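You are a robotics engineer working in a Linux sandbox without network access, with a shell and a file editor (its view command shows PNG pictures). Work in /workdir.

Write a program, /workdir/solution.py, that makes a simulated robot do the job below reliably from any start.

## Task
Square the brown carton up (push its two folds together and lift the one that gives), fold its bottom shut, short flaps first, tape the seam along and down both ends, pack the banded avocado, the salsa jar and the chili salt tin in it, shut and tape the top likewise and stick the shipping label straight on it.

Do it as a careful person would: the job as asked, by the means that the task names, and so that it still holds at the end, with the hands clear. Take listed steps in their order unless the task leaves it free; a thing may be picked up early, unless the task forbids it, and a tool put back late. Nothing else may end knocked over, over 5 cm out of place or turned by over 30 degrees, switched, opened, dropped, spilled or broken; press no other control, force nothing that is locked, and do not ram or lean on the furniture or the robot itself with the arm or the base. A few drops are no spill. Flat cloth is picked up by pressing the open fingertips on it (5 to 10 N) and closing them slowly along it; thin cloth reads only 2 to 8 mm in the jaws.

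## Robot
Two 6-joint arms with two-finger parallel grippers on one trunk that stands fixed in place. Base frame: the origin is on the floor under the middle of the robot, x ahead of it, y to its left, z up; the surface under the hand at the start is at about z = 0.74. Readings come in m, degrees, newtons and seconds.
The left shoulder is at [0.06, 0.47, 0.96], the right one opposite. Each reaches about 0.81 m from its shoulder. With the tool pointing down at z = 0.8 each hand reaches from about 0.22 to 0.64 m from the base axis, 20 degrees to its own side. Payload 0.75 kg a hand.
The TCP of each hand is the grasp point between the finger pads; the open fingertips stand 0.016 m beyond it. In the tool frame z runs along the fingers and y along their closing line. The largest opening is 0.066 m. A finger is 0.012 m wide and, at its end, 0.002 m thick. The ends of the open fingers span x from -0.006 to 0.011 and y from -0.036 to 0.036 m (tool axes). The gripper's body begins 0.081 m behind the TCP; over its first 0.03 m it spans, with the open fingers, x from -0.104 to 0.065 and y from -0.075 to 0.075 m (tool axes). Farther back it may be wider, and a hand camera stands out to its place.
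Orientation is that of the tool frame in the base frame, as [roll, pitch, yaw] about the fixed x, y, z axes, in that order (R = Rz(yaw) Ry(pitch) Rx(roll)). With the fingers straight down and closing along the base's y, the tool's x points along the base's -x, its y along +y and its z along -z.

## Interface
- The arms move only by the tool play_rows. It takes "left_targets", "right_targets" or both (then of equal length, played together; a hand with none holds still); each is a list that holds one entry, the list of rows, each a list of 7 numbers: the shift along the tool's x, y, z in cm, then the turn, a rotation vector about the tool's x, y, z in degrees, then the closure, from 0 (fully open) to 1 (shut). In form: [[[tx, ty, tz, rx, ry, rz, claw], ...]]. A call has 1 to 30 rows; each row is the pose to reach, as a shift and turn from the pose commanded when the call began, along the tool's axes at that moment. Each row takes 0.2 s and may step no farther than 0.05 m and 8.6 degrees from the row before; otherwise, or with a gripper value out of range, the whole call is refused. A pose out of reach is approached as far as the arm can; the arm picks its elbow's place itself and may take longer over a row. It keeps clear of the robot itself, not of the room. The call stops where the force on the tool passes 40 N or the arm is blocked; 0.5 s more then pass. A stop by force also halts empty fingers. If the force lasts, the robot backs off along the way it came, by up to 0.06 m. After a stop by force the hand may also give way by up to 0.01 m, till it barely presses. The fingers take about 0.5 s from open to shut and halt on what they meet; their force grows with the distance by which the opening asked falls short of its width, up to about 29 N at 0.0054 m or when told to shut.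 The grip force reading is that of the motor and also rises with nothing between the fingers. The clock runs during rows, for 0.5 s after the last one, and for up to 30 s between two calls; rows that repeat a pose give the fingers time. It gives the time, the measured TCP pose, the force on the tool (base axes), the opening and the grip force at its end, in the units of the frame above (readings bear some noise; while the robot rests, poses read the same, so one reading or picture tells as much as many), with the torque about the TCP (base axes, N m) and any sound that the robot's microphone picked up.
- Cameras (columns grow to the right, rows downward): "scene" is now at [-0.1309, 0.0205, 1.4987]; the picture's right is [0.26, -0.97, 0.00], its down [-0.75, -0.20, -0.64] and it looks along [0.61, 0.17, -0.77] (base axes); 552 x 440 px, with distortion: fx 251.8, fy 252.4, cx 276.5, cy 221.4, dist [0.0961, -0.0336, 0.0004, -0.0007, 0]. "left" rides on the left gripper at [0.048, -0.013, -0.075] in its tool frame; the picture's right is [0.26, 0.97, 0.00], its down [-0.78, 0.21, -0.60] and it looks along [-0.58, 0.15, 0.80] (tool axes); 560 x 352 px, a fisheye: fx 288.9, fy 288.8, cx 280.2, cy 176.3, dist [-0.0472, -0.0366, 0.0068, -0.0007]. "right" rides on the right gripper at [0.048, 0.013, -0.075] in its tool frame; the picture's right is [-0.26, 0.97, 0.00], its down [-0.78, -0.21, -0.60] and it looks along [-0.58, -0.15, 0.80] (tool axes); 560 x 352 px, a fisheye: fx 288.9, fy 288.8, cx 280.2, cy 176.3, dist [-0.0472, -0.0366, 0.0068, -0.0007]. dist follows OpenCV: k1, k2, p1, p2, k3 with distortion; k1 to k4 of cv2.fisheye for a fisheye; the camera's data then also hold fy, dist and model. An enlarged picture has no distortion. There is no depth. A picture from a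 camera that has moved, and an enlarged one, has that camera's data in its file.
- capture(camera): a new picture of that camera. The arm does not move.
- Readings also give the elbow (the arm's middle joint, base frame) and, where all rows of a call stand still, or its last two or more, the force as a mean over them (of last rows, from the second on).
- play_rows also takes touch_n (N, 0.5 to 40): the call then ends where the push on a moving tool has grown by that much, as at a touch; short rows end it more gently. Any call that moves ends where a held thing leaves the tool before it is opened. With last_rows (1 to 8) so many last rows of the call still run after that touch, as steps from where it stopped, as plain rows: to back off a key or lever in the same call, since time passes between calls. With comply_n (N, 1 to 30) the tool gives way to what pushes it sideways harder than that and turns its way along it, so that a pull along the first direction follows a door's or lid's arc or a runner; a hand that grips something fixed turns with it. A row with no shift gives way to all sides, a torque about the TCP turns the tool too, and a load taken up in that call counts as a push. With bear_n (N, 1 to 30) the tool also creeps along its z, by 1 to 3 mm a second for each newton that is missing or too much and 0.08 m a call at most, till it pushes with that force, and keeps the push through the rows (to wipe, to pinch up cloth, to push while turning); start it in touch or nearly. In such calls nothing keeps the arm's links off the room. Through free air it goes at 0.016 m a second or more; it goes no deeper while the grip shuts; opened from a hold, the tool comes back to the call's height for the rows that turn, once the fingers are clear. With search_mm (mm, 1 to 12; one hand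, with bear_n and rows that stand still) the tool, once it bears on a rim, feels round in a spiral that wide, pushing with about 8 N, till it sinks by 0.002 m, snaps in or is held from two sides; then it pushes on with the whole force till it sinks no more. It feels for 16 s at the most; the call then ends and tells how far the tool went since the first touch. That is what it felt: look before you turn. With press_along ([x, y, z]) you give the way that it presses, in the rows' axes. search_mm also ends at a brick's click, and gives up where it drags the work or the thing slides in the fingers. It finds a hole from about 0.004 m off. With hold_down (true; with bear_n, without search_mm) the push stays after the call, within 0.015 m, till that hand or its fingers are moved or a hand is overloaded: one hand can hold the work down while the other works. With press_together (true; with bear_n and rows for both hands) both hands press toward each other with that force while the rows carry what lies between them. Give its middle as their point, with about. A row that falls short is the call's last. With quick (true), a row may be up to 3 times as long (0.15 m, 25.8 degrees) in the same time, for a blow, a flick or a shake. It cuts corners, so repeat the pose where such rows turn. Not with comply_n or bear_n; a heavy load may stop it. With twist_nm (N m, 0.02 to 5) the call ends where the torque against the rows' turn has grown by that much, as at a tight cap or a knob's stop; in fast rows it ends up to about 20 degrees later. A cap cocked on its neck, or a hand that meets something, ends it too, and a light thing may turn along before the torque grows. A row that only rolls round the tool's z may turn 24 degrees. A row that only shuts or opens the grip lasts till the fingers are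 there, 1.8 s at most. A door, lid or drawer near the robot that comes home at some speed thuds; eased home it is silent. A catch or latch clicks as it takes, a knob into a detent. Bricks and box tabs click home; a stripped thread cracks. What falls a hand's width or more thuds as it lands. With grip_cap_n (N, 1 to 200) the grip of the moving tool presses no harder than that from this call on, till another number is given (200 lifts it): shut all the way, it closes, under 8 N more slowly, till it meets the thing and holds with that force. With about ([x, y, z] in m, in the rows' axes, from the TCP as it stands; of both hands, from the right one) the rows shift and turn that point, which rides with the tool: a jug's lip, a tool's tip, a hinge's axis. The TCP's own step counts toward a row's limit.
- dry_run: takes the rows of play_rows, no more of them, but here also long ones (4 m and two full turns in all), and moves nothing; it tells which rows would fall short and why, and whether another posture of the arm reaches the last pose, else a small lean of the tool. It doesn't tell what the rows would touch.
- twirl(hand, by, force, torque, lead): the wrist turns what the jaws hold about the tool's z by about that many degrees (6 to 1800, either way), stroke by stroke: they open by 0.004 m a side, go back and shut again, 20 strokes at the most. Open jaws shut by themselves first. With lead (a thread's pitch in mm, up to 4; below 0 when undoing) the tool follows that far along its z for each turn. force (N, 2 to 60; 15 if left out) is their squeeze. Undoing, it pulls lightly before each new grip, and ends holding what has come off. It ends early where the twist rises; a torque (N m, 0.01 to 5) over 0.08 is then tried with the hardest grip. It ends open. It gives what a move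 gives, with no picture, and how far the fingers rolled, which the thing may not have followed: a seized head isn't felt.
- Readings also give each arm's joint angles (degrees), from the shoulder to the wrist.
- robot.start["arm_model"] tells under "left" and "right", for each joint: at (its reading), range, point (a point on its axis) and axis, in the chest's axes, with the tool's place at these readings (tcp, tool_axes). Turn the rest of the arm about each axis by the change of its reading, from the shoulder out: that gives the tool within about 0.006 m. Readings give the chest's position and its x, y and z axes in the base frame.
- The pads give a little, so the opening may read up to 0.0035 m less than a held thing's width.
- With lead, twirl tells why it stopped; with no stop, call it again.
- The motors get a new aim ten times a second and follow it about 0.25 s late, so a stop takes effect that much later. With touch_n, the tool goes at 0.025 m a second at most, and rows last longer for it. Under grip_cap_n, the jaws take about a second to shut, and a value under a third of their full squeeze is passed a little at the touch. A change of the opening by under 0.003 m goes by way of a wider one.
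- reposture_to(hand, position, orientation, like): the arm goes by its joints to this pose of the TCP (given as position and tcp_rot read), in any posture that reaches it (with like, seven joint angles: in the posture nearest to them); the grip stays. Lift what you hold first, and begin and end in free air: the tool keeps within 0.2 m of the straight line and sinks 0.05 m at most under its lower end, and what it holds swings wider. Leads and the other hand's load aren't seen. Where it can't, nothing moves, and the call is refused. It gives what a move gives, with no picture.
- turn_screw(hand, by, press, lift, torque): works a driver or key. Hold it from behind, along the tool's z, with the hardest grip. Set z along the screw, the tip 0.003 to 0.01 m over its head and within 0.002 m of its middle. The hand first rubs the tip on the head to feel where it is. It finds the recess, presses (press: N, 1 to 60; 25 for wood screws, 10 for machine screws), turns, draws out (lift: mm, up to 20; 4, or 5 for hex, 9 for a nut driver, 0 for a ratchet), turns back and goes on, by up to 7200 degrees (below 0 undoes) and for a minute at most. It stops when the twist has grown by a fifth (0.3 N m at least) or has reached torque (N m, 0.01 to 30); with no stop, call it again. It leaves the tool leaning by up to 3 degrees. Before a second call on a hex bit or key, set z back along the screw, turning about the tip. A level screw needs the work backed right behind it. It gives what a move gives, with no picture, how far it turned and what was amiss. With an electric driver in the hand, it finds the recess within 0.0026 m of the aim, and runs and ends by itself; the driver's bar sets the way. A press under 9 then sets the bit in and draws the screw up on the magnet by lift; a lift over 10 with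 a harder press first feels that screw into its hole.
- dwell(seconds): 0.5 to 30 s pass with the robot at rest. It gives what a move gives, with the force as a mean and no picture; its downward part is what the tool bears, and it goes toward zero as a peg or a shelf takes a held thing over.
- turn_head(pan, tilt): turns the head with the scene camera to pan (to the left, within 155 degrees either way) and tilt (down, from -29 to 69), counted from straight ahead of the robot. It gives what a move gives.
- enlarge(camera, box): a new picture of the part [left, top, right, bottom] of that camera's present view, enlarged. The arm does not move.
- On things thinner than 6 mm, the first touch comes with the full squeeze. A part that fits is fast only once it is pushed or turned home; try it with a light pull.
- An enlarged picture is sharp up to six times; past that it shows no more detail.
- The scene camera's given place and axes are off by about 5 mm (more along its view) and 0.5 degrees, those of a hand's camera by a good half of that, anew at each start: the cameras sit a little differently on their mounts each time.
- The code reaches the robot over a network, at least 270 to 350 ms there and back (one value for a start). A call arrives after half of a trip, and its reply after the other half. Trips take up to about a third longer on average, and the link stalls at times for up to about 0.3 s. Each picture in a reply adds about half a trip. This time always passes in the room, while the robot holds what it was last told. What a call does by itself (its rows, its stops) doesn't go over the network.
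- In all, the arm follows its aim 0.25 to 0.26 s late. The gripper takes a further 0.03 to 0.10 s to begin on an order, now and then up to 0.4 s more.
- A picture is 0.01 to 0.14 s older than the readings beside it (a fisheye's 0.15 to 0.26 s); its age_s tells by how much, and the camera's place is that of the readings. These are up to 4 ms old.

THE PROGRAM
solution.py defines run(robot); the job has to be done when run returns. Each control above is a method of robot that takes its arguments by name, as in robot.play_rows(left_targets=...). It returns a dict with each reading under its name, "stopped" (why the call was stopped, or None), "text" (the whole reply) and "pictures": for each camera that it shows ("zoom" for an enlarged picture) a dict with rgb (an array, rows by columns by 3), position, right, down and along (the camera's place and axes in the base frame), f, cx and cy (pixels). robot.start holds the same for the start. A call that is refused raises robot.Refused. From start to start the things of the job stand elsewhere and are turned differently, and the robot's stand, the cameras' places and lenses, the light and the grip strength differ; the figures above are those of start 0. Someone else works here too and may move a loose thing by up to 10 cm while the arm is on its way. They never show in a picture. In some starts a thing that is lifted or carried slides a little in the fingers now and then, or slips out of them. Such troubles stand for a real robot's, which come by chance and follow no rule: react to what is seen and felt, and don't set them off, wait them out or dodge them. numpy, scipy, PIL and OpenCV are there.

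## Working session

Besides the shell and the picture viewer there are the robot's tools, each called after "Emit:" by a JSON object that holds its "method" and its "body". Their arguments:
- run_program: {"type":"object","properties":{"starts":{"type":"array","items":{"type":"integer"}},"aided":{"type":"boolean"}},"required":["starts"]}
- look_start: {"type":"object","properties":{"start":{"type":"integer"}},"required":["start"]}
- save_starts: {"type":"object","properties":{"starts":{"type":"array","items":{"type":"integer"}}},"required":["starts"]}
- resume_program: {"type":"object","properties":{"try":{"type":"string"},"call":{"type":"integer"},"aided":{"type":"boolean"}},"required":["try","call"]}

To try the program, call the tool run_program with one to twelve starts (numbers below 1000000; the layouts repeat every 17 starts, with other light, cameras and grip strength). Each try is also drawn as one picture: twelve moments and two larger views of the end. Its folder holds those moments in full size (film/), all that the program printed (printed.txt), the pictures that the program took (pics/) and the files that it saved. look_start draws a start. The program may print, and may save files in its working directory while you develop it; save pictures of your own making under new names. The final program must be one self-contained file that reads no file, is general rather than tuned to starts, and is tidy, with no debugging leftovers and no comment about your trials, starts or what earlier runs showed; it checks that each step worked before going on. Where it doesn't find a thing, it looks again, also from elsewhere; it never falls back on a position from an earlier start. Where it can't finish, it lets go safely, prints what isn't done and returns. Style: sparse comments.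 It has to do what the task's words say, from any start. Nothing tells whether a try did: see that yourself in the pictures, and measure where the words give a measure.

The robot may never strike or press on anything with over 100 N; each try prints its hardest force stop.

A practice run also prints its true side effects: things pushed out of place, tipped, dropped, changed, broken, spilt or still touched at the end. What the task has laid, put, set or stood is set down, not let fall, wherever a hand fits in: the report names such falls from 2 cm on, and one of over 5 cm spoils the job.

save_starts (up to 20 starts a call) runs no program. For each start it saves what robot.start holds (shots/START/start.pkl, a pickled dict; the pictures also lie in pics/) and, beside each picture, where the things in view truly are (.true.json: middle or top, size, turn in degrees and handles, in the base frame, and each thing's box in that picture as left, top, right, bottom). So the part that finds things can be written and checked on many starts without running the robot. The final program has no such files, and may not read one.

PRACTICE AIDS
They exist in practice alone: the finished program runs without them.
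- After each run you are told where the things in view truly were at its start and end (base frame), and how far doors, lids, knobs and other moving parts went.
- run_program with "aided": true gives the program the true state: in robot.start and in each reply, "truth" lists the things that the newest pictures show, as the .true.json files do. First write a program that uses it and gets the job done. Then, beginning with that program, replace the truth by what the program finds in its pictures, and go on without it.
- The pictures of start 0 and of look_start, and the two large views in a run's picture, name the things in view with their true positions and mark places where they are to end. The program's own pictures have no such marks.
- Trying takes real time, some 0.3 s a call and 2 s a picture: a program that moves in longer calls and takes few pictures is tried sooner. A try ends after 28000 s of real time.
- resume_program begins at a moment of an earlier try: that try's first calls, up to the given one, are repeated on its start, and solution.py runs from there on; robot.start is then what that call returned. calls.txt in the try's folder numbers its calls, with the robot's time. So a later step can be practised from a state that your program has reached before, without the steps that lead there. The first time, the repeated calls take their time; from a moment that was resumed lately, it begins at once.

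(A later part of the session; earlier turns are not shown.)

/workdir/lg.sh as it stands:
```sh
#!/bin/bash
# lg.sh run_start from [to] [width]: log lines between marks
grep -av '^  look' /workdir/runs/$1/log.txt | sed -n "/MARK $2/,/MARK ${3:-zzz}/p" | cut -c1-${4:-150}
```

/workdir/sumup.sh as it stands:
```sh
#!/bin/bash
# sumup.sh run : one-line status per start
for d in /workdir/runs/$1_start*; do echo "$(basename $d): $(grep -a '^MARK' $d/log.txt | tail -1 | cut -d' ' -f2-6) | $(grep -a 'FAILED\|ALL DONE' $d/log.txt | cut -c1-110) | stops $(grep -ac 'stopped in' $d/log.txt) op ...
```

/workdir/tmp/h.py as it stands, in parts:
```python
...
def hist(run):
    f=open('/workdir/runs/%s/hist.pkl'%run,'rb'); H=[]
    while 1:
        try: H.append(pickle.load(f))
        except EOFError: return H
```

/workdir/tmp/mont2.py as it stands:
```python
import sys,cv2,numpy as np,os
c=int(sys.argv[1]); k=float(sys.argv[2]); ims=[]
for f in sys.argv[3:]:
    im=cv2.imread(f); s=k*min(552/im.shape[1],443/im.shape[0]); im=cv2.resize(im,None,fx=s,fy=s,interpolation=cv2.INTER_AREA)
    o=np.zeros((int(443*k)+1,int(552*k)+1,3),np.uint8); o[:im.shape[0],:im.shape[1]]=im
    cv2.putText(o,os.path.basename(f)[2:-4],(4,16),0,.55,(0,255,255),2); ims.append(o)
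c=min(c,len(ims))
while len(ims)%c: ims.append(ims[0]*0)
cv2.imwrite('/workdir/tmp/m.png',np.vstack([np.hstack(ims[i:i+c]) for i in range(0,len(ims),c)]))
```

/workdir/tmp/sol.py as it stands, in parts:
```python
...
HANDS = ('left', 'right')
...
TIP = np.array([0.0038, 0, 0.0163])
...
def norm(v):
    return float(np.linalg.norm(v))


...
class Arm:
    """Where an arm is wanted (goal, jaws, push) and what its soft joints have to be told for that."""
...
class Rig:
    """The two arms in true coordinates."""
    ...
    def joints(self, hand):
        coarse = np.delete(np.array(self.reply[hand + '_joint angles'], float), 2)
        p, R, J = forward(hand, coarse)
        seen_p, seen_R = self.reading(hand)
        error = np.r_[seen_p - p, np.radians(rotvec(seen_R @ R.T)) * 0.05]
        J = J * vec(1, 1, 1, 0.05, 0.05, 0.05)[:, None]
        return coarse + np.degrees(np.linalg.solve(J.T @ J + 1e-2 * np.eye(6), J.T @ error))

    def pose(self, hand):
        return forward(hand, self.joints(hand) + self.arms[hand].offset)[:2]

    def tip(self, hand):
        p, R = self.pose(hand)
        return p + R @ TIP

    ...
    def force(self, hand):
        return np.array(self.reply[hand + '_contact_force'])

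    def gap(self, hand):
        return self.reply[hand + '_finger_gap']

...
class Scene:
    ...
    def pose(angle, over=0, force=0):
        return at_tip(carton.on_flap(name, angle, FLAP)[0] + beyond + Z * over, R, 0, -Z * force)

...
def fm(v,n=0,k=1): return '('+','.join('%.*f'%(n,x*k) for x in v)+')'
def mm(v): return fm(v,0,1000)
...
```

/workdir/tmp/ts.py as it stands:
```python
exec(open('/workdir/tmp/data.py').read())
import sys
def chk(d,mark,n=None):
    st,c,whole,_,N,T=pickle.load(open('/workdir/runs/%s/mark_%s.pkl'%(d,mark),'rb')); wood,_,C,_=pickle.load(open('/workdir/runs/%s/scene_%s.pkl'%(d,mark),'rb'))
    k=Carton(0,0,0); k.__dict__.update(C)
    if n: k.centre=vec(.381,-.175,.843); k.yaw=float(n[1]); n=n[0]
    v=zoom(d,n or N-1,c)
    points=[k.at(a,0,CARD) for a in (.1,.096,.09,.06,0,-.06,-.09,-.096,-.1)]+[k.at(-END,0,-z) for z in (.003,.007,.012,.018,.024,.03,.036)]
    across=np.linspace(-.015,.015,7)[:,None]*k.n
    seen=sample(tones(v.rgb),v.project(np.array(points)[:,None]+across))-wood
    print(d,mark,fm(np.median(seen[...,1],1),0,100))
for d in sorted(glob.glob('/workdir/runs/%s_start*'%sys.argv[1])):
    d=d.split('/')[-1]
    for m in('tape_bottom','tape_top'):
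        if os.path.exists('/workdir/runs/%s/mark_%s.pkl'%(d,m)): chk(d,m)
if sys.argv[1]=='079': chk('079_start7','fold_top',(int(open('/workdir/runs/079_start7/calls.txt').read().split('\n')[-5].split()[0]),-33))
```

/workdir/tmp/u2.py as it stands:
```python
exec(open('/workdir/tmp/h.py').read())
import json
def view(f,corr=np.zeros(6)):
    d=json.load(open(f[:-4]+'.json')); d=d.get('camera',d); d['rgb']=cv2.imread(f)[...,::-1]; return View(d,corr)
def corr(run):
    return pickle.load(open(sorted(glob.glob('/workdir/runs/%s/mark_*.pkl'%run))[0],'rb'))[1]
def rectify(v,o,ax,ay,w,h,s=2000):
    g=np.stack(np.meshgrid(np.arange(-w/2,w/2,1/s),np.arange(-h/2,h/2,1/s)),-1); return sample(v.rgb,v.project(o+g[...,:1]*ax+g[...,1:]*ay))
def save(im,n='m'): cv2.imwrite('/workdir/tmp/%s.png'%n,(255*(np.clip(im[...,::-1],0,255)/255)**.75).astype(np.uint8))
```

Emit:
{"method": "run_program", "body": {"starts": [34,35,37,39], "aided": true}}

```text
start 34: the program ran to its end; ended at 1427 s after 610 calls; force stops 1, the hardest at 50 N; side effects: none; picture: runs/080_start34/film.png
truly, at the start (base frame, m): brown carton middle [0.363, -0.065, 0.742], turned -89.0 degrees; banded avocado middle [0.316, 0.183, 0.772], turned -86.0 degrees; brown carton inside top [0.318, -0.066, 0.813], turned -89.0 degrees; salsa jar middle [0.383, 0.24, 0.778], turned -86.0 degrees; chili salt tin middle [0.388, 0.15, 0.761], turned -86.0 degrees; shipping label middle [0.534, 0.18, 0.815], turned -113.0 degrees; goods tray middle [0.352, 0.193, 0.746], turned -86.0 degrees; label feeder middle [0.558, 0.17, 0.777], turned -113.0 degrees; brown carton left bottom flap middle [0.279, -0.037, 0.748], turned to 0.0 degrees (shut 90.0, open 0.0); brown carton front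 bottom flap middle [0.276, -0.067, 0.742], turned to 0.0 degrees (shut 90.0, open 0.0); brown carton back bottom flap middle [0.279, -0.207, 0.751], turned to 0.0 degrees (shut 90.0, open 0.0); brown carton left wall middle [0.362, -0.035, 0.748], turned to 2.0 degrees (shut 90.0, open 0.0); brown carton back wall middle [0.366, -0.205, 0.751], turned to 178.0 degrees (shut 90.0, open 0.0); brown carton left top flap middle [0.444, -0.033, 0.748], turned to 0.0 degrees (shut 90.0, open 0.0); brown carton front top flap middle [0.449, -0.063, 0.742], turned to 0.0 degrees (shut 90.0, open 0.0); brown carton back top flap middle [0.452, -0.203, 0.751], turned to 0.0 degrees (shut 90.0, open 0.0)
truly, at the end (base frame, m): brown carton middle [0.388, -0.087, 0.792], turned -32.0 degrees; banded avocado middle [0.351, -0.115, 0.771], turned -118.0 degrees; brown carton inside top [0.35, -0.148, 0.748], turned -32.0 degrees; salsa jar middle [0.35, -0.18, 0.778], turned -163.0 degrees; chili salt tin middle [0.394, -0.144, 0.763], turned -74.0 degrees; shipping label middle [0.37, -0.131, 0.846], turned -122.0 degrees; brown carton back top flap middle [0.332, -0.179, 0.843], turned to 89.8 degrees (shut 90.0, open 0.0); red tape gun middle [0.481, -0.441, 0.769], turned -10.0 degrees; brown carton back wall middle [0.313, -0.21, 0.792], turned to 90.8 degrees (shut 90.0, open 0.0); brown carton right top flap middle [0.406, -0.184, 0.839], turned to 90.0 degrees (shut 90.0, open 0.0); brown carton right wall middle [0.437, -0.203, 0.792], turned to 89.2 degrees (shut 90.0, open 0.0); brown carton left top flap middle [0.295, -0.113, 0.839], turned to 90.0 degrees (shut 90.0, open 0.0); brown carton front top flap middle [0.369, -0.117, 0.843], turned to 90.3 degrees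 (shut 90.0, open 0.0); goods tray middle [0.352, 0.193, 0.746], turned -86.0 degrees; brown carton back bottom flap middle [0.332, -0.179, 0.742], turned to 90.0 degrees (shut 90.0, open 0.0)
truly, parts that move: brown carton left bottom flap turns from 90 (shut) to 0 (open) degrees: 0 at the start, 0 to 120.1 on the way, 89.7 at the end; brown carton front bottom flap turns from 90 (shut) to 0 (open) degrees: 0 at the start, -1.5 to 90.3 on the way, 90 at the end; brown carton back bottom flap turns from 90 (shut) to 0 (open) degrees: 0 at the start, -14.9 to 90.4 on the way, 90 at the end; brown carton left wall turns from 90 (shut) to 0 (open) degrees: 2 at the start, 2 to 133.3 on the way, 89.2 at the end; brown carton back wall turns from 90 (shut) to 0 (open) degrees: 178 at the start, 46.7 to 178 on the way, 90.8 at the end; brown carton left top flap turns from 90 (shut) to 0 (open) degrees: 0 at the start, 0 to 118.3 on the way, 90 at the end; brown carton front top flap turns from 90 (shut) to 0 (open) degrees: 0 at the start, -8.7 to 90.4 on the way, 90.3 at the end; brown carton back top flap turns from 90 (shut) to 0 (open) degrees: 0 at the start, -2 to 90.3 on the way, 89.8 at the end

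start 35: the program ran to its end; ended at 1348 s after 568 calls; force stops 0; side effects: none; picture: runs/080_start35/film.png
truly, at the start (base frame, m): brown carton middle [0.374, -0.206, 0.742], turned -81.0 degrees; banded avocado middle [0.37, 0.031, 0.772], turned -87.0 degrees; brown carton inside top [0.33, -0.213, 0.813], turned -81.0 degrees; salsa jar middle [0.437, 0.086, 0.778], turned -87.0 degrees; chili salt tin middle [0.441, -0.004, 0.761], turned -87.0 degrees; shipping label middle [0.581, 0.02, 0.815], turned -106.0 degrees; brown carton left wall middle [0.369, -0.176, 0.748], turned to 2.0 degrees (shut 90.0, open 0.0); brown carton left bottom flap middle [0.288, -0.189, 0.748], turned to 0.0 degrees (shut 90.0, open 0.0); brown carton front bottom flap middle [0.289, -0.219, 0.742], turned to 0.0 degrees (shut 90.0, open 0.0); brown carton left top flap middle [0.451, -0.163, 0.748], turned to 0.0 degrees (shut 90.0, open 0.0); goods tray middle [0.405, 0.04, 0.746], turned -87.0 degrees; brown carton front top flap middle [0.46, -0.192, 0.742], turned to 0.0 degrees (shut 90.0, open 0.0); brown carton back wall middle [0.397, -0.344, 0.751], turned to 178.0 degrees (shut 90.0, open 0.0); brown carton back bottom flap middle [0.311, -0.358, 0.751], turned to 0.0 degrees (shut 90.0, open 0.0); brown carton back top flap middle [0.482, -0.33, 0.751], turned to 0.0 degrees (shut 90.0, open 0.0); label feeder middle [0.606, 0.013, 0.777], turned -106.0 degrees
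truly, at the end (base frame, m): brown carton middle [0.385, -0.134, 0.792], turned -33.0 degrees; banded avocado middle [0.348, -0.16, 0.77], turned -96.0 degrees; brown carton inside top [0.345, -0.194, 0.748], turned -33.0 degrees; salsa jar middle [0.348, -0.235, 0.77], turned -152.0 degrees; chili salt tin middle [0.396, -0.192, 0.763], turned -56.0 degrees; shipping label middle [0.367, -0.179, 0.846], turned -122.0 degrees; brown carton back top flap middle [0.327, -0.225, 0.843], turned to 89.8 degrees (shut 90.0, open 0.0); brown carton right top flap middle [0.401, -0.232, 0.839], turned to 90.0 degrees (shut 90.0, open 0.0); brown carton back wall middle [0.307, -0.255, 0.792], turned to 91.0 degrees (shut 90.0, open 0.0); red tape gun middle [0.44, -0.532, 0.769], turned 9.0 degrees; brown carton right wall middle [0.431, -0.251, 0.792], turned to 89.0 degrees (shut 90.0, open 0.0); brown carton left top flap middle [0.291, -0.158, 0.839], turned to 90.0 degrees (shut 90.0, open 0.0); brown carton front top flap middle [0.365, -0.164, 0.843], turned to 90.3 degrees (shut 90.0, open 0.0); linen caddy middle [0.537, 0.52, 0.764], turned -90.0 degrees; brown carton back bottom flap middle [0.327, -0.225, 0.742], turned to 90.0 degrees (shut 90.0, open 0.0); caddy knob middle [0.395, 0.737, 0.761], turned -90.0 degrees
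truly, parts that move: brown carton left wall turns from 90 (shut) to 0 (open) degrees: 2 at the start, 2 to 131 on the way, 89 at the end; brown carton left bottom flap turns from 90 (shut) to 0 (open) degrees: 0 at the start, 0 to 119.1 on the way, 89.7 at the end; brown carton front bottom flap turns from 90 (shut) to 0 (open) degrees: 0 at the start, -1.5 to 90.3 on the way, 90 at the end; brown carton left top flap turns from 90 (shut) to 0 (open) degrees: 0 at the start, 0 to 122.8 on the way, 90 at the end; brown carton front top flap turns from 90 (shut) to 0 (open) degrees: 0 at the start, -14 to 90.4 on the way, 90.3 at the end; brown carton back wall turns from 90 (shut) to 0 (open) degrees: 178 at the start, 49 to 178 on the way, 91 at the end; brown carton back bottom flap turns from 90 (shut) to 0 (open) degrees: 0 at the start, -15.6 to 90.3 on the way, 90 at the end; brown carton back top flap turns from 90 (shut) to 0 (open) degrees: 0 at the start, -8 to 90.3 on the way, 89.8 at the end

start 37: the program ran to its end; ended at 1378 s after 563 calls; force stops 0; side effects: none; picture: runs/080_start37/film.png
truly, at the start (base frame, m): brown carton middle [0.421, -0.008, 0.742], turned -86.0 degrees; banded avocado middle [0.43, 0.184, 0.772], turned -7.0 degrees; brown carton inside top [0.376, -0.012, 0.813], turned -86.0 degrees; salsa jar middle [0.386, 0.259, 0.778], turned -7.0 degrees; chili salt tin middle [0.475, 0.249, 0.761], turned -7.0 degrees; shipping label middle [0.614, 0.235, 0.815], turned -94.0 degrees; brown carton front bottom flap middle [0.335, -0.015, 0.742], turned to 0.0 degrees (shut 90.0, open 0.0); brown carton left bottom flap middle [0.336, 0.016, 0.748], turned to 0.0 degrees (shut 90.0, open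 0.0); brown carton back bottom flap middle [0.345, -0.154, 0.751], turned to 0.0 degrees (shut 90.0, open 0.0); brown carton left wall middle [0.419, 0.022, 0.748], turned to 2.0 degrees (shut 90.0, open 0.0); brown carton back wall middle [0.431, -0.148, 0.751], turned to 178.0 degrees (shut 90.0, open 0.0); brown carton left top flap middle [0.501, 0.028, 0.748], turned to 0.0 degrees (shut 90.0, open 0.0); brown carton front top flap middle [0.507, -0.002, 0.742], turned to 0.0 degrees (shut 90.0, open 0.0); brown carton back top flap middle [0.517, -0.141, 0.751], turned to 0.0 degrees (shut 90.0, open 0.0); goods tray middle [0.427, 0.22, 0.746], turned -7.0 degrees; red tape gun middle [0.491, -0.37, 0.769], turned 11.0 degrees
truly, at the end (base frame, m): brown carton middle [0.385, -0.085, 0.792], turned -34.0 degrees; banded avocado middle [0.347, -0.108, 0.771], turned 87.0 degrees; brown carton inside top [0.345, -0.145, 0.748], turned -34.0 degrees; salsa jar middle [0.337, -0.183, 0.778], turned -143.0 degrees; chili salt tin middle [0.396, -0.134, 0.763], turned 44.0 degrees; shipping label middle [0.36, -0.131, 0.845], turned -123.0 degrees; brown carton back top flap middle [0.326, -0.176, 0.843], turned to 89.9 degrees (shut 90.0, open 0.0); brown carton right top flap middle [0.4, -0.182, 0.839], turned to 90.0 degrees (shut 90.0, open 0.0); brown carton back wall middle [0.306, -0.205, 0.792], turned to 90.4 degrees (shut 90.0, open 0.0); red tape gun middle [0.486, -0.364, 0.769], turned 18.0 degrees; brown carton right wall middle [0.43, -0.202, 0.792], turned to 89.6 degrees (shut 90.0, open 0.0); brown carton front top flap middle [0.365, -0.115, 0.843], turned to 90.3 degrees (shut 90.0, open 0.0); brown carton left top flap middle [0.291,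 -0.109, 0.839], turned to 90.0 degrees (shut 90.0, open 0.0); goods tray middle [0.427, 0.22, 0.746], turned -7.0 degrees
truly, parts that move: brown carton front bottom flap turns from 90 (shut) to 0 (open) degrees: 0 at the start, -4.4 to 90.3 on the way, 90 at the end; brown carton left bottom flap turns from 90 (shut) to 0 (open) degrees: 0 at the start, 0 to 113.6 on the way, 89.7 at the end; brown carton back bottom flap turns from 90 (shut) to 0 (open) degrees: 0 at the start, -17.1 to 90.3 on the way, 90 at the end; brown carton left wall turns from 90 (shut) to 0 (open) degrees: 2 at the start, 2 to 131.7 on the way, 89.6 at the end; brown carton back wall turns from 90 (shut) to 0 (open) degrees: 178 at the start, 48.3 to 178 on the way, 90.4 at the end; brown carton left top flap turns from 90 (shut) to 0 (open) degrees: 0 at the start, 0 to 118.3 on the way, 90 at the end; brown carton front top flap turns from 90 (shut) to 0 (open) degrees: 0 at the start, -17.6 to 90.4 on the way, 90.3 at the end; brown carton back top flap turns from 90 (shut) to 0 (open) degrees: 0 at the start, -5.1 to 90.3 on the way, 89.9 at the end

start 39: the program ran to its end; ended at 194 s after 114 calls; force stops 0; side effects: none; picture: runs/080_start39/film.png
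truly, at the start (base frame, m): banded avocado middle [0.369, 0.06, 0.772], turned -103.0 degrees; brown carton inside top [0.45, -0.194, 0.813], turned -104.0 degrees; salsa jar middle [0.449, 0.095, 0.778], turned -103.0 degrees; chili salt tin middle [0.429, 0.008, 0.761], turned -103.0 degrees; shipping label middle [0.584, 0.075, 0.815], turned -103.0 degrees; brown carton back wall middle [0.46, -0.34, 0.751], turned to 178.0 degrees (shut 90.0, open 0.0); brown carton back bottom flap middle [0.377, -0.32, 0.751], turned to 0.0 degrees (shut 90.0, open 0.0); brown carton back top flap middle [0.544, -0.36, 0.751], turned to 0.0 degrees (shut 90.0, open 0.0); goods tray middle [0.406, 0.059, 0.746], turned -103.0 degrees; brown carton left wall middle [0.501, -0.175, 0.748], turned to 2.0 degrees (shut 90.0, open 0.0); brown carton front bottom flap middle [0.41, -0.184, 0.742], turned to 0.0 degrees (shut 90.0, open 0.0); brown carton front top flap middle [0.577, -0.224, 0.742], turned to 0.0 degrees (shut 90.0, open 0.0); brown carton left bottom flap middle [0.42, -0.155, 0.748], turned to 0.0 degrees (shut 90.0, open 0.0); brown carton left top flap middle [0.581, -0.194, 0.748], turned to 0.0 degrees (shut 90.0, open 0.0); red tape gun middle [0.497, -0.593, 0.769], turned 16.0 degrees; label feeder middle [0.609, 0.069, 0.777], turned -103.0 degrees
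truly, at the end (base frame, m): brown carton middle [0.394, -0.175, 0.742], turned -111.0 degrees; banded avocado middle [0.369, 0.06, 0.772], turned -103.0 degrees; brown carton inside top [0.353, -0.159, 0.813], turned -111.0 degrees; salsa jar middle [0.449, 0.095, 0.778], turned -103.0 degrees; chili salt tin middle [0.429, 0.008, 0.761], turned -103.0 degrees; shipping label middle [0.584, 0.075, 0.815], turned -103.0 degrees; brown carton right wall middle [0.332, -0.333, 0.744], turned to 2.0 degrees (shut 90.0, open 0.0); brown carton back wall middle [0.343, -0.305, 0.751], turned to 178.0 degrees (shut 90.0, open 0.0); brown carton right bottom flap middle [0.256, -0.303, 0.744], turned to -0.0 degrees (shut 90.0, open 0.0); brown carton back top flap middle [0.424, -0.337, 0.751], turned to 0.0 degrees (shut 90.0, open 0.0); brown carton back bottom flap middle [0.263, -0.274, 0.751], turned to 0.0 degrees (shut 90.0, open 0.0); red tape gun middle [0.435, -0.636, 0.769], turned 6.0 degrees; caddy knob middle [0.445, 0.737, 0.761], turned -90.0 degrees
truly, parts that move: brown carton back wall turns from 90 (shut) to 0 (open) degrees: 178 at the start, 178 to 178 on the way, 178 at the end; brown carton back bottom flap turns from 90 (shut) to 0 (open) degrees: 0 at the start, 0 to 0 on the way, 0 at the end; brown carton back top flap turns from 90 (shut) to 0 (open) degrees: 0 at the start, 0 to 0 on the way, 0 at the end; brown carton left wall turns from 90 (shut) to 0 (open) degrees: 2 at the start, 2 to 2 on the way, 2 at the end; brown carton front bottom flap turns from 90 (shut) to 0 (open) degrees: 0 at the start, 0 to 0.1 on the way, 0.1 at the end; brown carton front top flap turns from 90 (shut) to 0 (open) degrees: 0 at the start, 0 to 0.1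 on the way, 0.1 at the end; brown carton left bottom flap turns from 90 (shut) to 0 (open) degrees: 0 at the start, 0 to 0 on the way, 0 at the end; brown carton left top flap turns from 90 (shut) to 0 (open) degrees: 0 at the start, 0 to 0 on the way, 0 at the end
```

```bash
cd /workdir; ./sumup.sh 080; grep -a "seat\|  in \|stopped" runs/080_start*/log.txt | cut -c10-220; cat runs/080_start39/log.txt | cut -c1-170 | tail -42; python3 tmp/ts.py 080; python3 tmp/mont2.py 4 0.6 runs/080_start3[457]/s_5.png runs/080_start39/s_fail.png runs/080_start3[457]/s_8.png
```

```text
080_start34: stick_label call 610 t 1424 | ALL DONE | stops 1 open T short 4 long 4 slide 2 tape TT shows TT
080_start35: stick_label call 568 t 1346 | ALL DONE | stops 1 open T short 4 long 4 slide 1 tape TT shows TT
080_start37: stick_label call 563 t 1375 | ALL DONE | stops 0 open T short 4 long 4 slide 0 tape TT shows TT
080_start39: cal call 56 t 54 | FAILED square_up Failed('the left hand cannot work at [ 0.41 -0.06  0.81]')  | stops 0 open  short 0 long 0 slide 0 tape  shows 
start34/log.txt:   in tin ('(27,24,763)', 'y-70 t0')
start34/log.txt:   in avocado ('(-23,6,771)', 'y-84 t20')
start34/log.txt:   in jar ('(10,-29,778)', 'y-158 t7')
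start34/log.txt:   #433 stopped in row 5 (right hand): the force on the tool passed its limit at 50 N (the readings are from after the stop); the commanded pose is now the me
start34/log.txt:  seat 0.92 sw0->-0.6 (3,0,-1) yaw -75.2 ('(406,-64,930)', -82.0, 42) gap 0.0001
start35/log.txt:   in tin ('(29,17,763)', 'y-54 t0')
start35/log.txt:   in avocado ('(-21,11,770)', 'y-96 t30')
start35/log.txt:   in jar ('(16,-39,771)', 'y-151 t93')
start35/log.txt:   #535 stopped in row 4 (left hand): the held thing left the tool; the commanded pose is now the measured one
start35/log.txt:  seat 0.97 sw0->-0.7 (3,-0,-3) yaw -75.5 ('(401,-73,944)', -82.0, 42) gap 0.0
start37/log.txt:   in tin ('(30,36,763)', 'y45 t9')
start37/log.txt:   in avocado ('(-29,30,773)', 'y84 t17')
start37/log.txt:   in jar ('(12,-38,778)', 'y-142 t6')
start37/log.txt:  seat 0.90 sw0->-0.1 (0,-0,3) yaw -75.0 ('(411,-72,935)', -82.0, 42) gap 0.0
  look tray (406,58,753) y77 0.45 err(0,-1) y+0
  look tin (430,6,777) y0 0.87 err(1,-2) y+0
  look avocado (372,65,772) y-106 0.75 err(2,-1) y-4
  look jar (449,95,811) y0 0.85 err(0,-0) y+0
  look label (586,74,815) y-13 0.66 err(2,-1) y+0
  look tape gun (501,-592,769) y15 0.67 err(4,1) y-1
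  look flat carton (479,-274,750) y-104 0.84 err(2,-2) y+0
[array([ 0.8, -0.2,  0.3, -1.2, -1.2,  4.3]), array([ 0.4, -0.3,  0.2, -1.3,  0.3, -0.1])] [-0.0092 -0.3742 -0.1801  0.0006 -0.0009 -0.0019] -0.87
MARK cal call 56 t 54 18:18:55
  look flat carton (479,-274,750) y-104 0.83 err(2,-2) y+0
  plan 4 (380,-250,750) -0.03
  look tape gun (501,-592,769) y15 0.67 err(4,1) y-1
  look tape gun (501,-592,769) y15 0.69 err(4,1) y-1
  pinch 21.8 r(465,-622,755)e(2,-2,-0)F(-3,1,4)  w=2
  release r(401,-662,759)e(2,-0,1)F(1,-1,-5)  w=2
  look flat carton (479,-274,750) y-104 0.83 err(2,-2) y+0
  plan 4 (380,-250,750) -0.03
  feel True r(478,-275,755)e(-1,-1,0)F(5,2,1) C(494,-204,742) y-104 t0 w=2
  stroke l(244,451,1024)e(-2,1,0)F(0,1,0) r(380,-252,754)e(-0,0,-0)F(6,5,1) C(413,-186,742) y-111 t0 w=2
  look flat carton (390,-253,750) y-111 0.84 err(3,-2) y+0
  plan -1 (370,-240,750) -0.03
  feel True r(388,-254,754)e(-2,-1,0)F(2,0,2) C(413,-186,742) y-111 t0 w=2
  stroke l(244,451,1024)e(-2,1,0)F(0,-0,0) r(368,-241,754)e(-1,1,0)F(7,5,2) C(395,-174,742) y-111 t0 w=2
  look flat carton (372,-242,750) y-111 0.84 err(3,-2) y-0
  plan -4 (372,-242,750) -0.03
FAILED square_up Failed('the left hand cannot work at [ 0.41 -0.06  0.81]') 
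 l(244,451,1024)e(-2,1,0)F(-1,0,0) r(294,-469,1063)e(0,1,1)F(0,0,-4) C(394,-175,742) y-111 t0 w=2
080_start34 tape_bottom (12,12,12,12,11,9,8,8,7,17,14,14,13,14,14,14)
080_start34 tape_top (10,13,12,12,11,9,8,7,7,12,13,14,13,14,13,13)
080_start35 tape_bottom (11,12,12,12,11,9,8,8,7,18,18,17,18,17,17,17)
080_start35 tape_top (11,12,12,11,10,8,6,6,6,15,16,16,16,16,16,16)
080_start37 tape_bottom (0,10,11,10,10,9,7,7,7,6,20,20,20,21,20,20)
080_start37 tape_top (8,12,10,11,10,9,6,5,6,18,20,20,20,21,21,21)
```

View /workdir/tmp/m.png

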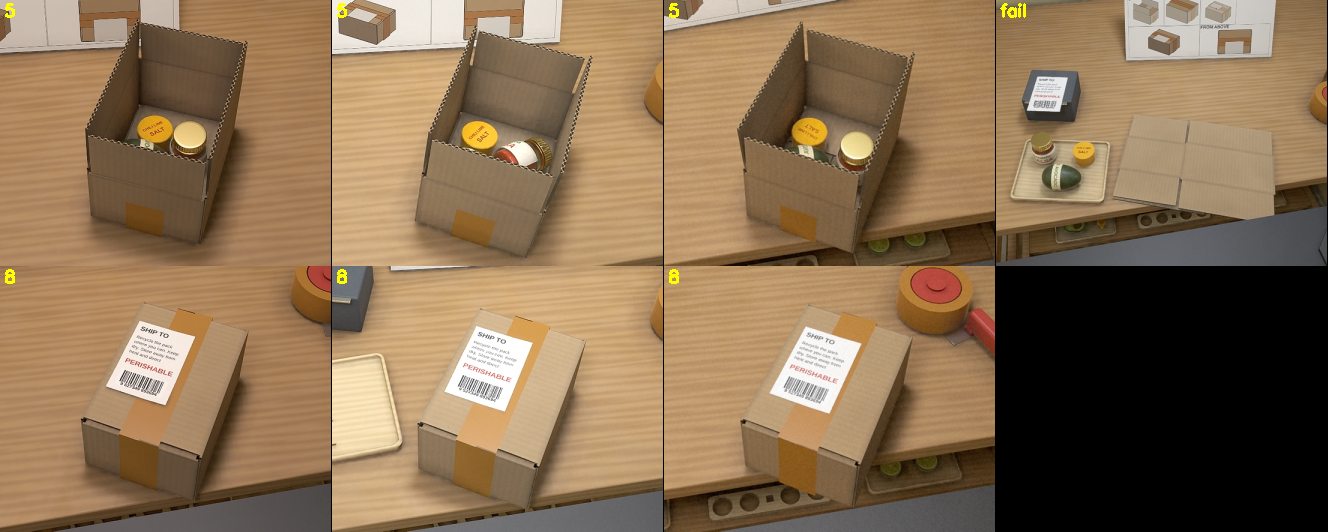

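```bash
cd /workdir && ./lg.sh 080_start35 turn_over pack_goods 170 | grep -v "look" | tail -22; ./lg.sh 080_start34 pack_goods fold_top 190 | head -22;  ./lg.sh 080_start35 tape_top stick_label 190; python3 - <<'E'
import cv2,numpy as np
I=[cv2.resize(cv2.imread('/workdir/runs/%s/s_8.png'%d)[50:330,120:420],None,fx=1.5,fy=1.5,interpolation=cv2.INTER_CUBIC) for d in('080_start34','080_start35','080_start37','079_start2','079_start4','079_start8')]
cv2.imwrite('/workdir/tmp/m.png',np.vstack([np.hstack(I[:3]),np.hstack(I[3:])]))
E
```

```text
MARK turn_over call 314 t 734 18:29:37
  pick_up True
  carton (394,-313,843) y-31.6 s-0.2 (5,1,-0,-1) 0.59 err(10,6) y+0.7 |  rt=8 w=89 fb=90 rb=90 kb=90
  lower True
  release r(439,-304,777)e(1,1,1)F(-1,0,4) C(422,-257,792) y-32 t90 fb=90 rb=90 w=89 kb=90 rt=8 lb=90
   in tin ('(29,17,763)', 'y-54 t0')
  pick_up True
  carton (395,-314,843) y-31.9 s-0.4 (10,-2,-1,-0) 0.59 err(11,5) y+0.5 |  rt=8 w=89 fb=90 lb=90 kb=90
  lower True
  release r(381,-272,776)e(-1,-1,-0)F(-2,-1,3) C(422,-257,792) y-32 t90 fb=90 lb=90 w=89 kb=90 rb=90
   in avocado ('(-21,11,770)', 'y-96 t30')
  pick_up True
  lower True
  release l(377,64,800)e(-0,0,-2)F(1,-2,2) C(422,-257,792) y-32 t90 w=89 fb=90 lb=90 kb=90
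  pick_up True
  carton (395,-313,843) y-31.9 s-0.1 (7,-0,-2,-1) 0.62 err(11,5) y+0.5 |  rt=8 w=89 kb=90 rb=90 lb=90
  lower True
  release r(396,-352,803)e(-0,-0,-1)F(0,-1,2) C(422,-253,792) y-33 t90 w=89 kb=90 rb=90 rt=7 fb=90 lb=90
   in jar ('(16,-39,771)', 'y-151 t93')
MARK pack_goods call 395 t 903 18:32:08
MARK pack_goods call 429 t 967 18:33:10
  carton (424,-162,843) y-28.2 s0.2 (1,-1,1,1) 0.62  |  w=89 rt=5 kb=90
   #433 stopped in row 5 (right hand): the force on the tool passed its limit at 50 N (the readings are from after the stop); the commanded pose is now the me
  pinch 0.0 r(396,-200,918)e(1,-0,1)F(1,1,-4) C(455,-94,792) y-29 t90 rt=5 w=89 kb=90 lb=90 rb=90
  release r(396,-200,919)e(1,-0,2)F(3,1,-3) C(455,-94,792) y-29 t90 rt=5 w=89 kb=90 lb=90 rb=90
  slide_carton l(291,467,1063)e(-0,-0,0)F(0,-0,0) r(294,-470,1067)e(-1,0,4)F(6,0,3) C(455,-94,792) y-29 t90 w=89 rt=5
  carton (429,-159,843) y-28.7 s0.1 (3,0,-1,1) 0.62  |  w=89 rt=5
  carton (429,-159,843) y-28.7 s0.1 (3,0,-1,1) 0.62  |  w=89 rt=5
  pinch 2.4 r(397,-221,882)e(2,0,4)F(-2,-2,6) C(456,-92,792) y-28 t90 w=89 rt=5 kb=90 rb=90 lb=90
  release r(350,-228,872)e(-7,3,-6)F(-1,-2,1) C(427,-105,792) y-32 t90 w=89 rt=5 kb=90 lb=90 rb=90
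  slide_carton l(291,467,1063)e(-0,-0,0)F(0,0,0) r(292,-472,1064)e(-2,-2,2)F(6,-0,3) C(427,-105,792) y-32 t90 rt=5 w=89 kb=90
  carton (398,-168,843) y-31.7 s1.2 (4,-1,-1,-3) 0.63  |  rt=5 w=89 kb=90
  carton (398,-168,843) y-31.7 s1.2 (4,-1,-1,-3) 0.63  |  rt=5 w=89 kb=90
  press_short_flaps l(293,470,1065)e(-1,-0,3)F(4,-1,2) r(292,-471,1065)e(-2,-1,3)F(7,1,3) C(429,-109,792) y-31 t90 w=89 rt=61 lt=66 kb=90
  carton (400,-172,843) y-30.8 s-0.2 (60,-1,67,-0) 0.61  |  w=89 rt=61 lt=66 kb=90
  carton (399,-173,843) y-30.1 s1.6 (7,-2,-4,-1) 0.49  |  w=89 rt=61 lt=66 kb=90
  press_short_flaps l(293,470,1067)e(-1,0,4)F(6,-1,3) r(388,-203,825)e(-1,-2,-4)F(1,1,6) C(429,-109,792) y-31 t90 w=89 rt=107 lt=94 kb=90 rb=90 fb=90 lb=90
  carton (401,-172,843) y-31.1 s-1.0 (98,-0,98,0) 0.61  |  w=89 rt=107 lt=94 kb=90 rb=90 fb=90 lb=90
  carton (398,-172,843) y-30.8 s-0.6 (98,-1,71,1) 0.56  |  w=89 rt=107 lt=94 kb=90 rb=90 fb=90 lb=90
  carton (401,-172,843) y-31.1 s-1.3 (44,-1,98,0) 0.56  |  w=89 rt=107 lt=94 kb=90 rb=90 fb=90 lb=90
  fold_long_flap l(360,-155,880)e(-0,-1,-1)F(-4,5,8) r(388,-204,824)e(-1,-3,-5)F(0,1,4) C(429,-109,792) y-31 t90 lt=94 w=89 ft=61 rt=108 kb=90 rb=90 fb=90
  carton (395,-154,843) y-34.4 s-2.0 (86,51,86,-3) 0.59  |  w=89 rt=86 lt=88 ft=51
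MARK tape_top call 523 t 1248 18:37:38
  carton (367,-199,843) y-33.6 s-0.6 (90,90,90,90) 0.44  |  kt=90 w=89 rt=90 lt=90 ft=90 kb=90
   #535 stopped in row 4 (left hand): the held thing left the tool; the commanded pose is now the measured one
  pinch 0.0 l(553,40,830)e(2,-2,5)F(-1,2,-0) C(397,-145,792) y-34 t90 ft=90 fb=90 lt=90 lb=90 w=89 kt=90 kb=90
  seat 0.97 sw0->-0.7 (3,-0,-3) yaw -75.5 ('(401,-73,944)', -82.0, 42) gap 0.0
  feel True r(379,-182,849)e(0,-0,-0)F(7,6,-1) C(397,-145,792) y-34 t90 ft=90 lt=90 kt=90 w=89 lb=90 fb=90 kb=90
  carton (355,-189,843) y-32.7 s-1.0 (90,90,90,90) 0.45  |  kt=90 rt=90 w=89 lt=90 ft=90 kb=90
MARK stick_label call 568 t 1346 18:39:51
```

View /workdir/tmp/m.png

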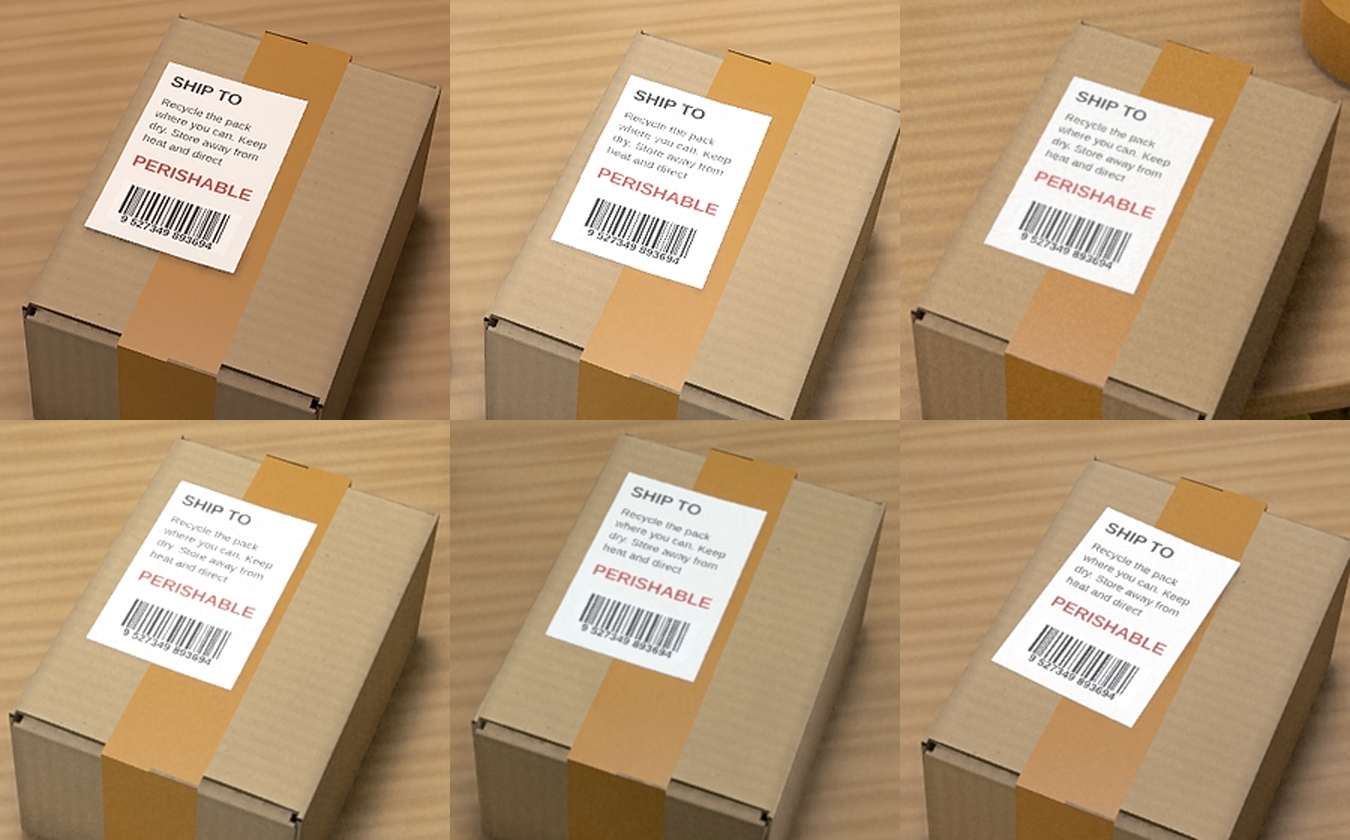

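```bash
cd /workdir && cat > tmp/hh.py <<'E'
exec(open('/workdir/tmp/data.py').read())
d,a,b=sys.argv[1],int(sys.argv[2]),int(sys.argv[3]); hands=sys.argv[4:] or ['right']
for name,args,r,A,n in hist(d):
    if a<=n<=b:
        for h in hands:
            rig=Rig.__new__(Rig); rig.reply=r; rig.arms={h:Arm(h)}; rig.arms[h].offset=A[h][5]; g=A[h][6]
            print(n,name[:6],len(args.get(h+'_targets',[[]])[0]),'tip',mm(rig.tip(h)),'goal',mm(g[0]+g[1]@TIP),'q',fm(rig.joints(h)+A[h][5]),'want',fm(A[h][0]),'F',fm(rig.force(h)),'g%.0f'%(1000*rig.gap(h)),r['stopped'] or '')
E
python3 tmp/hh.py 080_start34 426 443; ./lg.sh 080_start34 turn_over pack_goods 170 | grep -a "carton\|release"
```

```text
426 play_r 4 tip (426,-200,804) goal (430,-200,804) q (41,37,82,-11,71,139) want (41,38,82,-11,72,139) F (2,2,2) g56 
427 play_r 18 tip (421,-192,994) goal (418,-194,997) q (42,28,61,-11,102,135) want (42,27,62,-11,102,134) F (-0,1,-5) g56 
428 play_r 16 tip (305,-455,1071) goal (294,-470,1062) q (3,-29,112,1,85,0) want (0,-30,115,0,85,0) F (5,0,5) g56 
431 play_r 11 tip (395,-202,956) goal (391,-225,941) q (43,12,92,-9,71,71) want (41,10,97,-10,69,72) F (-6,-6,0) g56 
432 play_r 1 tip (393,-203,941) goal (391,-225,928) q (43,12,94,-10,69,72) want (41,11,99,-10,67,73) F (2,2,4) g40 
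433 play_r 5 tip (395,-200,917) goal (391,-225,878) q (43,13,98,-11,62,73) want (41,15,104,-11,58,75) F (-1,-1,2) g42 stopped in row 5 (right hand): the force on the tool passed its limit at 50 N (the readings are from after the stop); the commanded pose is now the measured one
434 play_r 5 tip (396,-200,918) goal (395,-200,917) q (43,13,98,-11,62,73) want (43,13,98,-11,62,73) F (1,0,-4) g0 
435 play_r 2 tip (396,-200,918) goal (395,-200,917) q (43,13,98,-11,62,73) want (43,13,98,-11,62,73) F (1,1,-4) g0 
436 play_r 4 tip (396,-200,919) goal (395,-200,917) q (43,13,98,-11,63,73) want (43,13,98,-11,62,73) F (3,1,-3) g30 
437 play_r 2 tip (397,-198,947) goal (395,-200,943) q (43,11,95,-10,67,72) want (43,12,95,-10,67,72) F (1,1,-5) g30 
438 play_r 12 tip (294,-470,1067) goal (294,-470,1062) q (-0,-31,115,0,85,-0) want (0,-30,115,0,85,0) F (6,0,3) g30 
440 play_r 11 tip (395,-218,947) goal (395,-222,941) q (41,11,95,-10,70,73) want (41,11,96,-10,70,73) F (-6,-6,-2) g30 
441 play_r 1 tip (395,-218,934) goal (395,-222,928) q (41,12,97,-10,68,73) want (41,12,97,-10,67,73) F (0,0,4) g40 
442 play_r 5 tip (396,-219,884) goal (395,-222,878) q (41,15,102,-11,59,75) want (41,16,102,-11,59,75) F (0,0,4) g40 
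443 play_r 5 tip (397,-221,882) goal (395,-222,878) q (41,15,102,-11,59,75) want (41,16,102,-11,59,75) F (-2,-2,5) g2 
  release l(338,32,761)e(1,0,-3)F(0,1,2) C(452,-98,792) y-28 t90 w=89 lb=90 fb=90 kb=90
  carton (425,-162,843) y-28.4 s-0.9 (2,-1,0,1) 0.58 err(7,-1) y+0.1 |  rt=5 w=89 fb=90 rb=90 kb=90
  release r(467,-152,780)e(-1,1,4)F(2,0,3) C(452,-98,792) y-28 t90 fb=90 rb=90 w=89 kb=90 rt=5 lb=90
  release l(336,33,761)e(-1,1,-5)F(-3,7,1) C(452,-98,792) y-28 t90 w=89 lb=90 fb=90 kb=90
  carton (426,-162,843) y-28.3 s-1.2 (1,-0,-0,0) 0.61 err(7,-0) y+0.2 |  rt=5 w=89 fb=90 lb=90 kb=90
  release r(407,-124,779)e(-3,-3,3)F(-1,-0,2) C(452,-98,792) y-28 t90 fb=90 lb=90 w=89 kb=90 rb=90
  release l(336,35,796)e(-1,3,-1)F(-2,5,2) C(452,-98,792) y-28 t90 w=89 lb=90 fb=90 kb=90
  carton (426,-162,843) y-28.2 s-1.4 (3,3,-1,0) 0.64 err(7,-0) y+0.2 |  rt=5 w=89 kb=90 rb=90 fb=90
  release r(426,-200,804)e(-4,1,-0)F(2,2,2) C(452,-98,792) y-28 t90 w=89 kb=90 rb=90 rt=5 fb=90 lb=90
```

```bash
cd /workdir && cat > tmp/drift.py <<'E'
exec(open('/workdir/tmp/data.py').read())
for d in sorted(sum((glob.glob('/workdir/runs/%s_start*'%r) for r in sys.argv[1:]),[])):
    d=d.split('/')[-1]; out=[]; prev={h:0 for h in HANDS}
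    for name,args,r,A,n in hist(d):
        for h in HANDS:
            if h+'_targets' not in args or np.any(A[h][4]) or r['stopped']: continue
            rig=Rig.__new__(Rig); rig.reply=r; rig.arms={h:Arm(h)}; rig.arms[h].offset=A[h][5]; g=A[h][6]
            e=rig.pose(h)[0]-g[0]
            if norm(e)>.0115 and g[0][2]>.9: out.append('%d%s%s'%(n,h[0],mm(e)))
        if d=='080_start34' and n in(427,428): print(r['text'][:700])
    print(d,*out)
E
python3 tmp/drift.py 079 080
```

```text
079_start2 79r(11,7,-14) 226r(7,-11,-15) 252r(34,261,-20) 406r(-15,80,-4) 481r(4,13,3) 492r(32,2,-38) 519r(-11,172,8) 528r(6,11,-3)
079_start4 210r(5,-8,-16) 235r(17,202,65) 473r(3,11,4) 485r(28,3,-37) 513r(-16,273,-25)
079_start7 227r(25,0,-28) 254r(17,113,16) 463r(15,1,-21) 490r(8,248,-29) 521r(14,0,-22) 549r(12,171,3) 576r(15,0,-22) 604r(13,168,3)
079_start8 79r(10,5,-14) 250r(8,-11,-14) 274r(36,144,15) 438r(-11,44,3) 520r(5,14,3) 531r(35,-0,-34) 558r(-24,238,88)
time_s: 962.5
left_position: [0.2882, 0.471, 1.0767]
left_tcp_rot: [178.3, 8.4, 177.7]
left_contact_force: [0.3, 0.1, -0.1]
left_torque: [0.01, -0.02, 0.03]
left_finger_gap: 0.066
left_finger_force: 0.1
left_joint angles: [1.1, -30.3, 0.0, 115.5, -1.5, 86.5, -1.2]
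left_elbow: [-0.0399, 0.472, 1.249]
right_position: [0.419, -0.1929, 1.0087]
right_tcp_rot: [-179.2, 14.6, 83.6]
right_contact_force: [-0.3, 0.6, -5.1]
right_torque: [0.21, -0.06, 0.0]
right_finger_gap: 0.0562
right_finger_force: 0.0
right_joint angles: [41.7, 27.6, 0.0, 61.7, -9.3, 102.0, 137.1]
right_elbow: [0.2031, -0.343, 1.1979]
right joints allow a turn about the tool's z of: [30.0, -310.0]
chest position: [0.0001, 0.0, 0.960
time_s: 966.7
left_position: [0.2882, 0.471, 1.0767]
left_tcp_rot: [178.3, 8.4, 177.7]
left_contact_force: [0.1, 0.0, 0.8]
left_torque: [-0.01, -0.02, 0.05]
left_finger_gap: 0.066
left_finger_force: 0.1
left_joint angles: [1.1, -30.3, 0.0, 115.5, -1.5, 86.5, -1.2]
left_elbow: [-0.0399, 0.472, 1.249]
right_position: [0.3029, -0.4528, 1.0851]
right_tcp_rot: [177.0, 10.4, 179.0]
right_contact_force: [5.4, 0.0, 5.3]
right_torque: [-0.09, 0.23, -0.03]
right_finger_gap: 0.0562
right_finger_force: 0.1
right_joint angles: [2.1, -28.6, 0.0, 113.0, 2.4, 85.1, 2.8]
right_elbow: [-0.0308, -0.4729, 1.2523]
right joints allow a turn about the tool's z of: [170.0, -170.0]
chest position: [0.0001, 0.0, 0.96
080_start34 232r(34,13,-2) 233r(51,261,-6) 234r(14,17,8) 235r(17,22,0) 241r(18,19,8) 242r(10,13,11) 249r(7,21,12) 263r(10,16,9) 268r(7,22,12) 285r(12,14,9) 287r(2,14,13) 290r(2,20,17) 291r(2,20,17) 292r(-1,22,18) 295r(-1,22,15) 296r(11,15,9) 324r(-11,18,20) 325r(-9,19,21) 366r(-9,18,20) 367r(-8,18,20) 409r(-8,17,18) 410r(-8,17,18) 428r(10,15,9) 431r(4,23,15) 432r(2,21,13) 516r(3,13,5) 527r(34,3,-35) 567l(-5,1,12) 578l(5,143,-29)
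080_start35 79r(10,6,-13) 228r(6,-11,-12) 254r(36,255,-26) 386r(-8,129,-2) 471r(5,14,4) 483r(34,-3,-31) 511r(-37,263,-22) 540l(2,0,15) 557l(6,-11,-0) 558l(-11,4,4) 559l(-13,6,6)
080_start37 231r(34,215,82) 399r(-7,57,1) 468r(4,12,4) 479r(30,6,-35) 504r(-19,114,-10) 533l(36,153,-28)
080_start39 78r(11,5,-13)
```

```bash
cd /workdir && python3 tmp/hh.py 080_start34 226 236; cat > tmp/tx.py <<'E'
exec(open('/workdir/tmp/data.py').read())
for name,args,r,A,n in hist(sys.argv[1]):
    if int(sys.argv[2])<=n<=int(sys.argv[3]): print(n,[l for l in r['text'].split('\n') if not l.startswith(('left_','right_','chest','head','time')) and 'truth' not in l],{k:v for k,v in r.items() if not k.startswith(('left_','right_','text','truth','chest','head'))})
E
python3 tmp/tx.py 080_start34 231 234 | cut -c1-900; ./lg.sh 080_start34 fold_bottom tape_bottom 200 | head -12
```

```text
226 play_r 12 tip (225,-26,1014) goal (225,-27,1012) q (90,11,98,-58,66,46) want (90,11,98,-56,66,45) F (-7,16,-2) g23 
227 play_r 8 tip (218,-18,1121) goal (215,-20,1124) q (89,7,79,-45,76,29) want (89,7,79,-45,76,29) F (1,3,-8) g23 
228 play_r 0 tip (218,-18,1122) goal (215,-20,1124) q (88,7,79,-44,76,29) want (89,7,79,-45,76,29) F (0,3,-10) g23 
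229 play_r 0 tip (218,-18,1123) goal (215,-20,1124) q (89,7,79,-44,76,29) want (89,7,79,-45,76,29) F (-0,2,-8) g23 
230 play_r 0 tip (218,-18,1124) goal (215,-20,1124) q (89,7,79,-44,76,29) want (89,7,79,-45,76,29) F (0,4,-7) g23 
231 play_r 2 tip (218,-20,1167) goal (215,-20,1169) q (88,8,69,-43,83,23) want (89,8,69,-43,83,22) F (0,-11,-11) g23 
232 play_r 10 tip (-75,-14,1167) goal (-110,-26,1169) q (124,8,69,-43,83,24) want (129,8,69,-43,83,22) F (9,-7,-12) g23 
233 play_r 30 tip (412,-327,1141) goal (371,-600,1155) q (9,-23,108,28,56,72) want (-46,-39,129,59,45,93) F (8,2,1) g22 
234 play_r 13 tip (384,-582,1163) goal (371,-600,1155) q (-40,-39,128,57,42,96) want (-46,-39,129,59,45,93) F (5,-6,2) g22 
235 play_r 5 tip (424,-616,1005) goal (408,-638,1005) q (-41,-13,129,59,44,94) want (-46,-14,129,59,45,93) F (-3,2,-3) g22 
236 play_r 6 tip (426,-613,867) goal (408,-638,863) q (-40,7,140,99,36,45) want (-46,7,141,98,37,43) F (2,-1,0) g22 
231 ["right joints allow a turn about the tool's z of: [150.0, -200.0]"] {'stopped': None, 'time_s': 540.0, "right joints allow a turn about the tool's z of": [150.0, -200.0]}
232 ["right hand out of reach, approached as far as the arm can: row 10 (row 10: the arm would meet the robot's body; short by 0.028 m and 4.0 degrees)", "right joints allow a turn about the tool's z of: [150.0, 0.0]"] {'stopped': None, 'time_s': 543.1, 'right hand out of reach, approached as far as the arm can': "row 10 (row 10: the arm would meet the robot's body; short by 0.028 m and 4.0 degrees)", "right joints allow a turn about the tool's z of": [150.0, 0.0]}
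233 ["right joints allow a turn about the tool's z of: [100.0, -250.0]"] {'stopped': None, 'time_s': 550.0, "right joints allow a turn about the tool's z of": [100.0, -250.0]}
234 ["right joints allow a turn about the tool's z of: [70.0, -270.0]"] {'stopped': None, 'time_s': 553.5, "right joints allow a turn about the tool's z of": [70.0, -270.0]}
MARK fold_bottom call 195 t 437 18:24:59
  pinch 21.8 r(433,-451,755)e(-0,0,-1)F(-4,-1,4) C(324,-214,861) y-37 t90 w=89 rb=87 fb=52 kb=50 lb=87
  gunfit 0.89 b51 (-49,-18,-9) goal (351,-353,897) est (350,-354,896) true (344,-354,893) dR (-3,-1,0) grip (-52,-16,-10) F (8,2,-2) g21.8 C(324,-214,861) y-37 t90 fb=52 kb=50 lb=87 w=89
  sight_gun True
  hold_flaps_shut l(322,-125,918)e(-4,-2,-1)F(-0,-4,23) r(375,-381,1071)e(-2,-2,-1)F(5,1,-3) C(325,-214,861) y-37 t90 lb=90 w=89 fb=90 kb=90
   t goal (140,0,-50) est (140,2,-49) true (136,4,-53) dR (3,0,-0) grip (-54,-17,-8) F (-12,-2,-7) g21.8 C(325,-214,861) y-37 t90 lb=90 w=89 fb=90 kb=90
   #217 heard: rip
   t goal (115,-0,-36) est (96,1,-38) true (111,-0,-51) dR (0,-1,6) grip (-54,-15,-9) F (16,-1,-4) g22.8 C(325,-214,861) y-37 t90 lb=90 w=89 fb=90 kb=90
   #218 heard: rip
   t goal (86,-0,26) est (85,-0,23) true (87,-7,15) dR (-3,-1,2) grip (-56,-15,-9) F (16,3,1) g22.0 C(325,-214,861) y-37 t90 lb=90 w=89 fb=90 kb=90
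   #219 heard: rip, rip, rip
   t goal (-10,-0,12) est (-10,0,15) true (-15,2,10) dR (3,-0,-1) grip (-54,-17,-8) F (7,4,10) g21.8 C(325,-214,861) y-37 t90 lb=90 w=89 fb=90 kb=90
```

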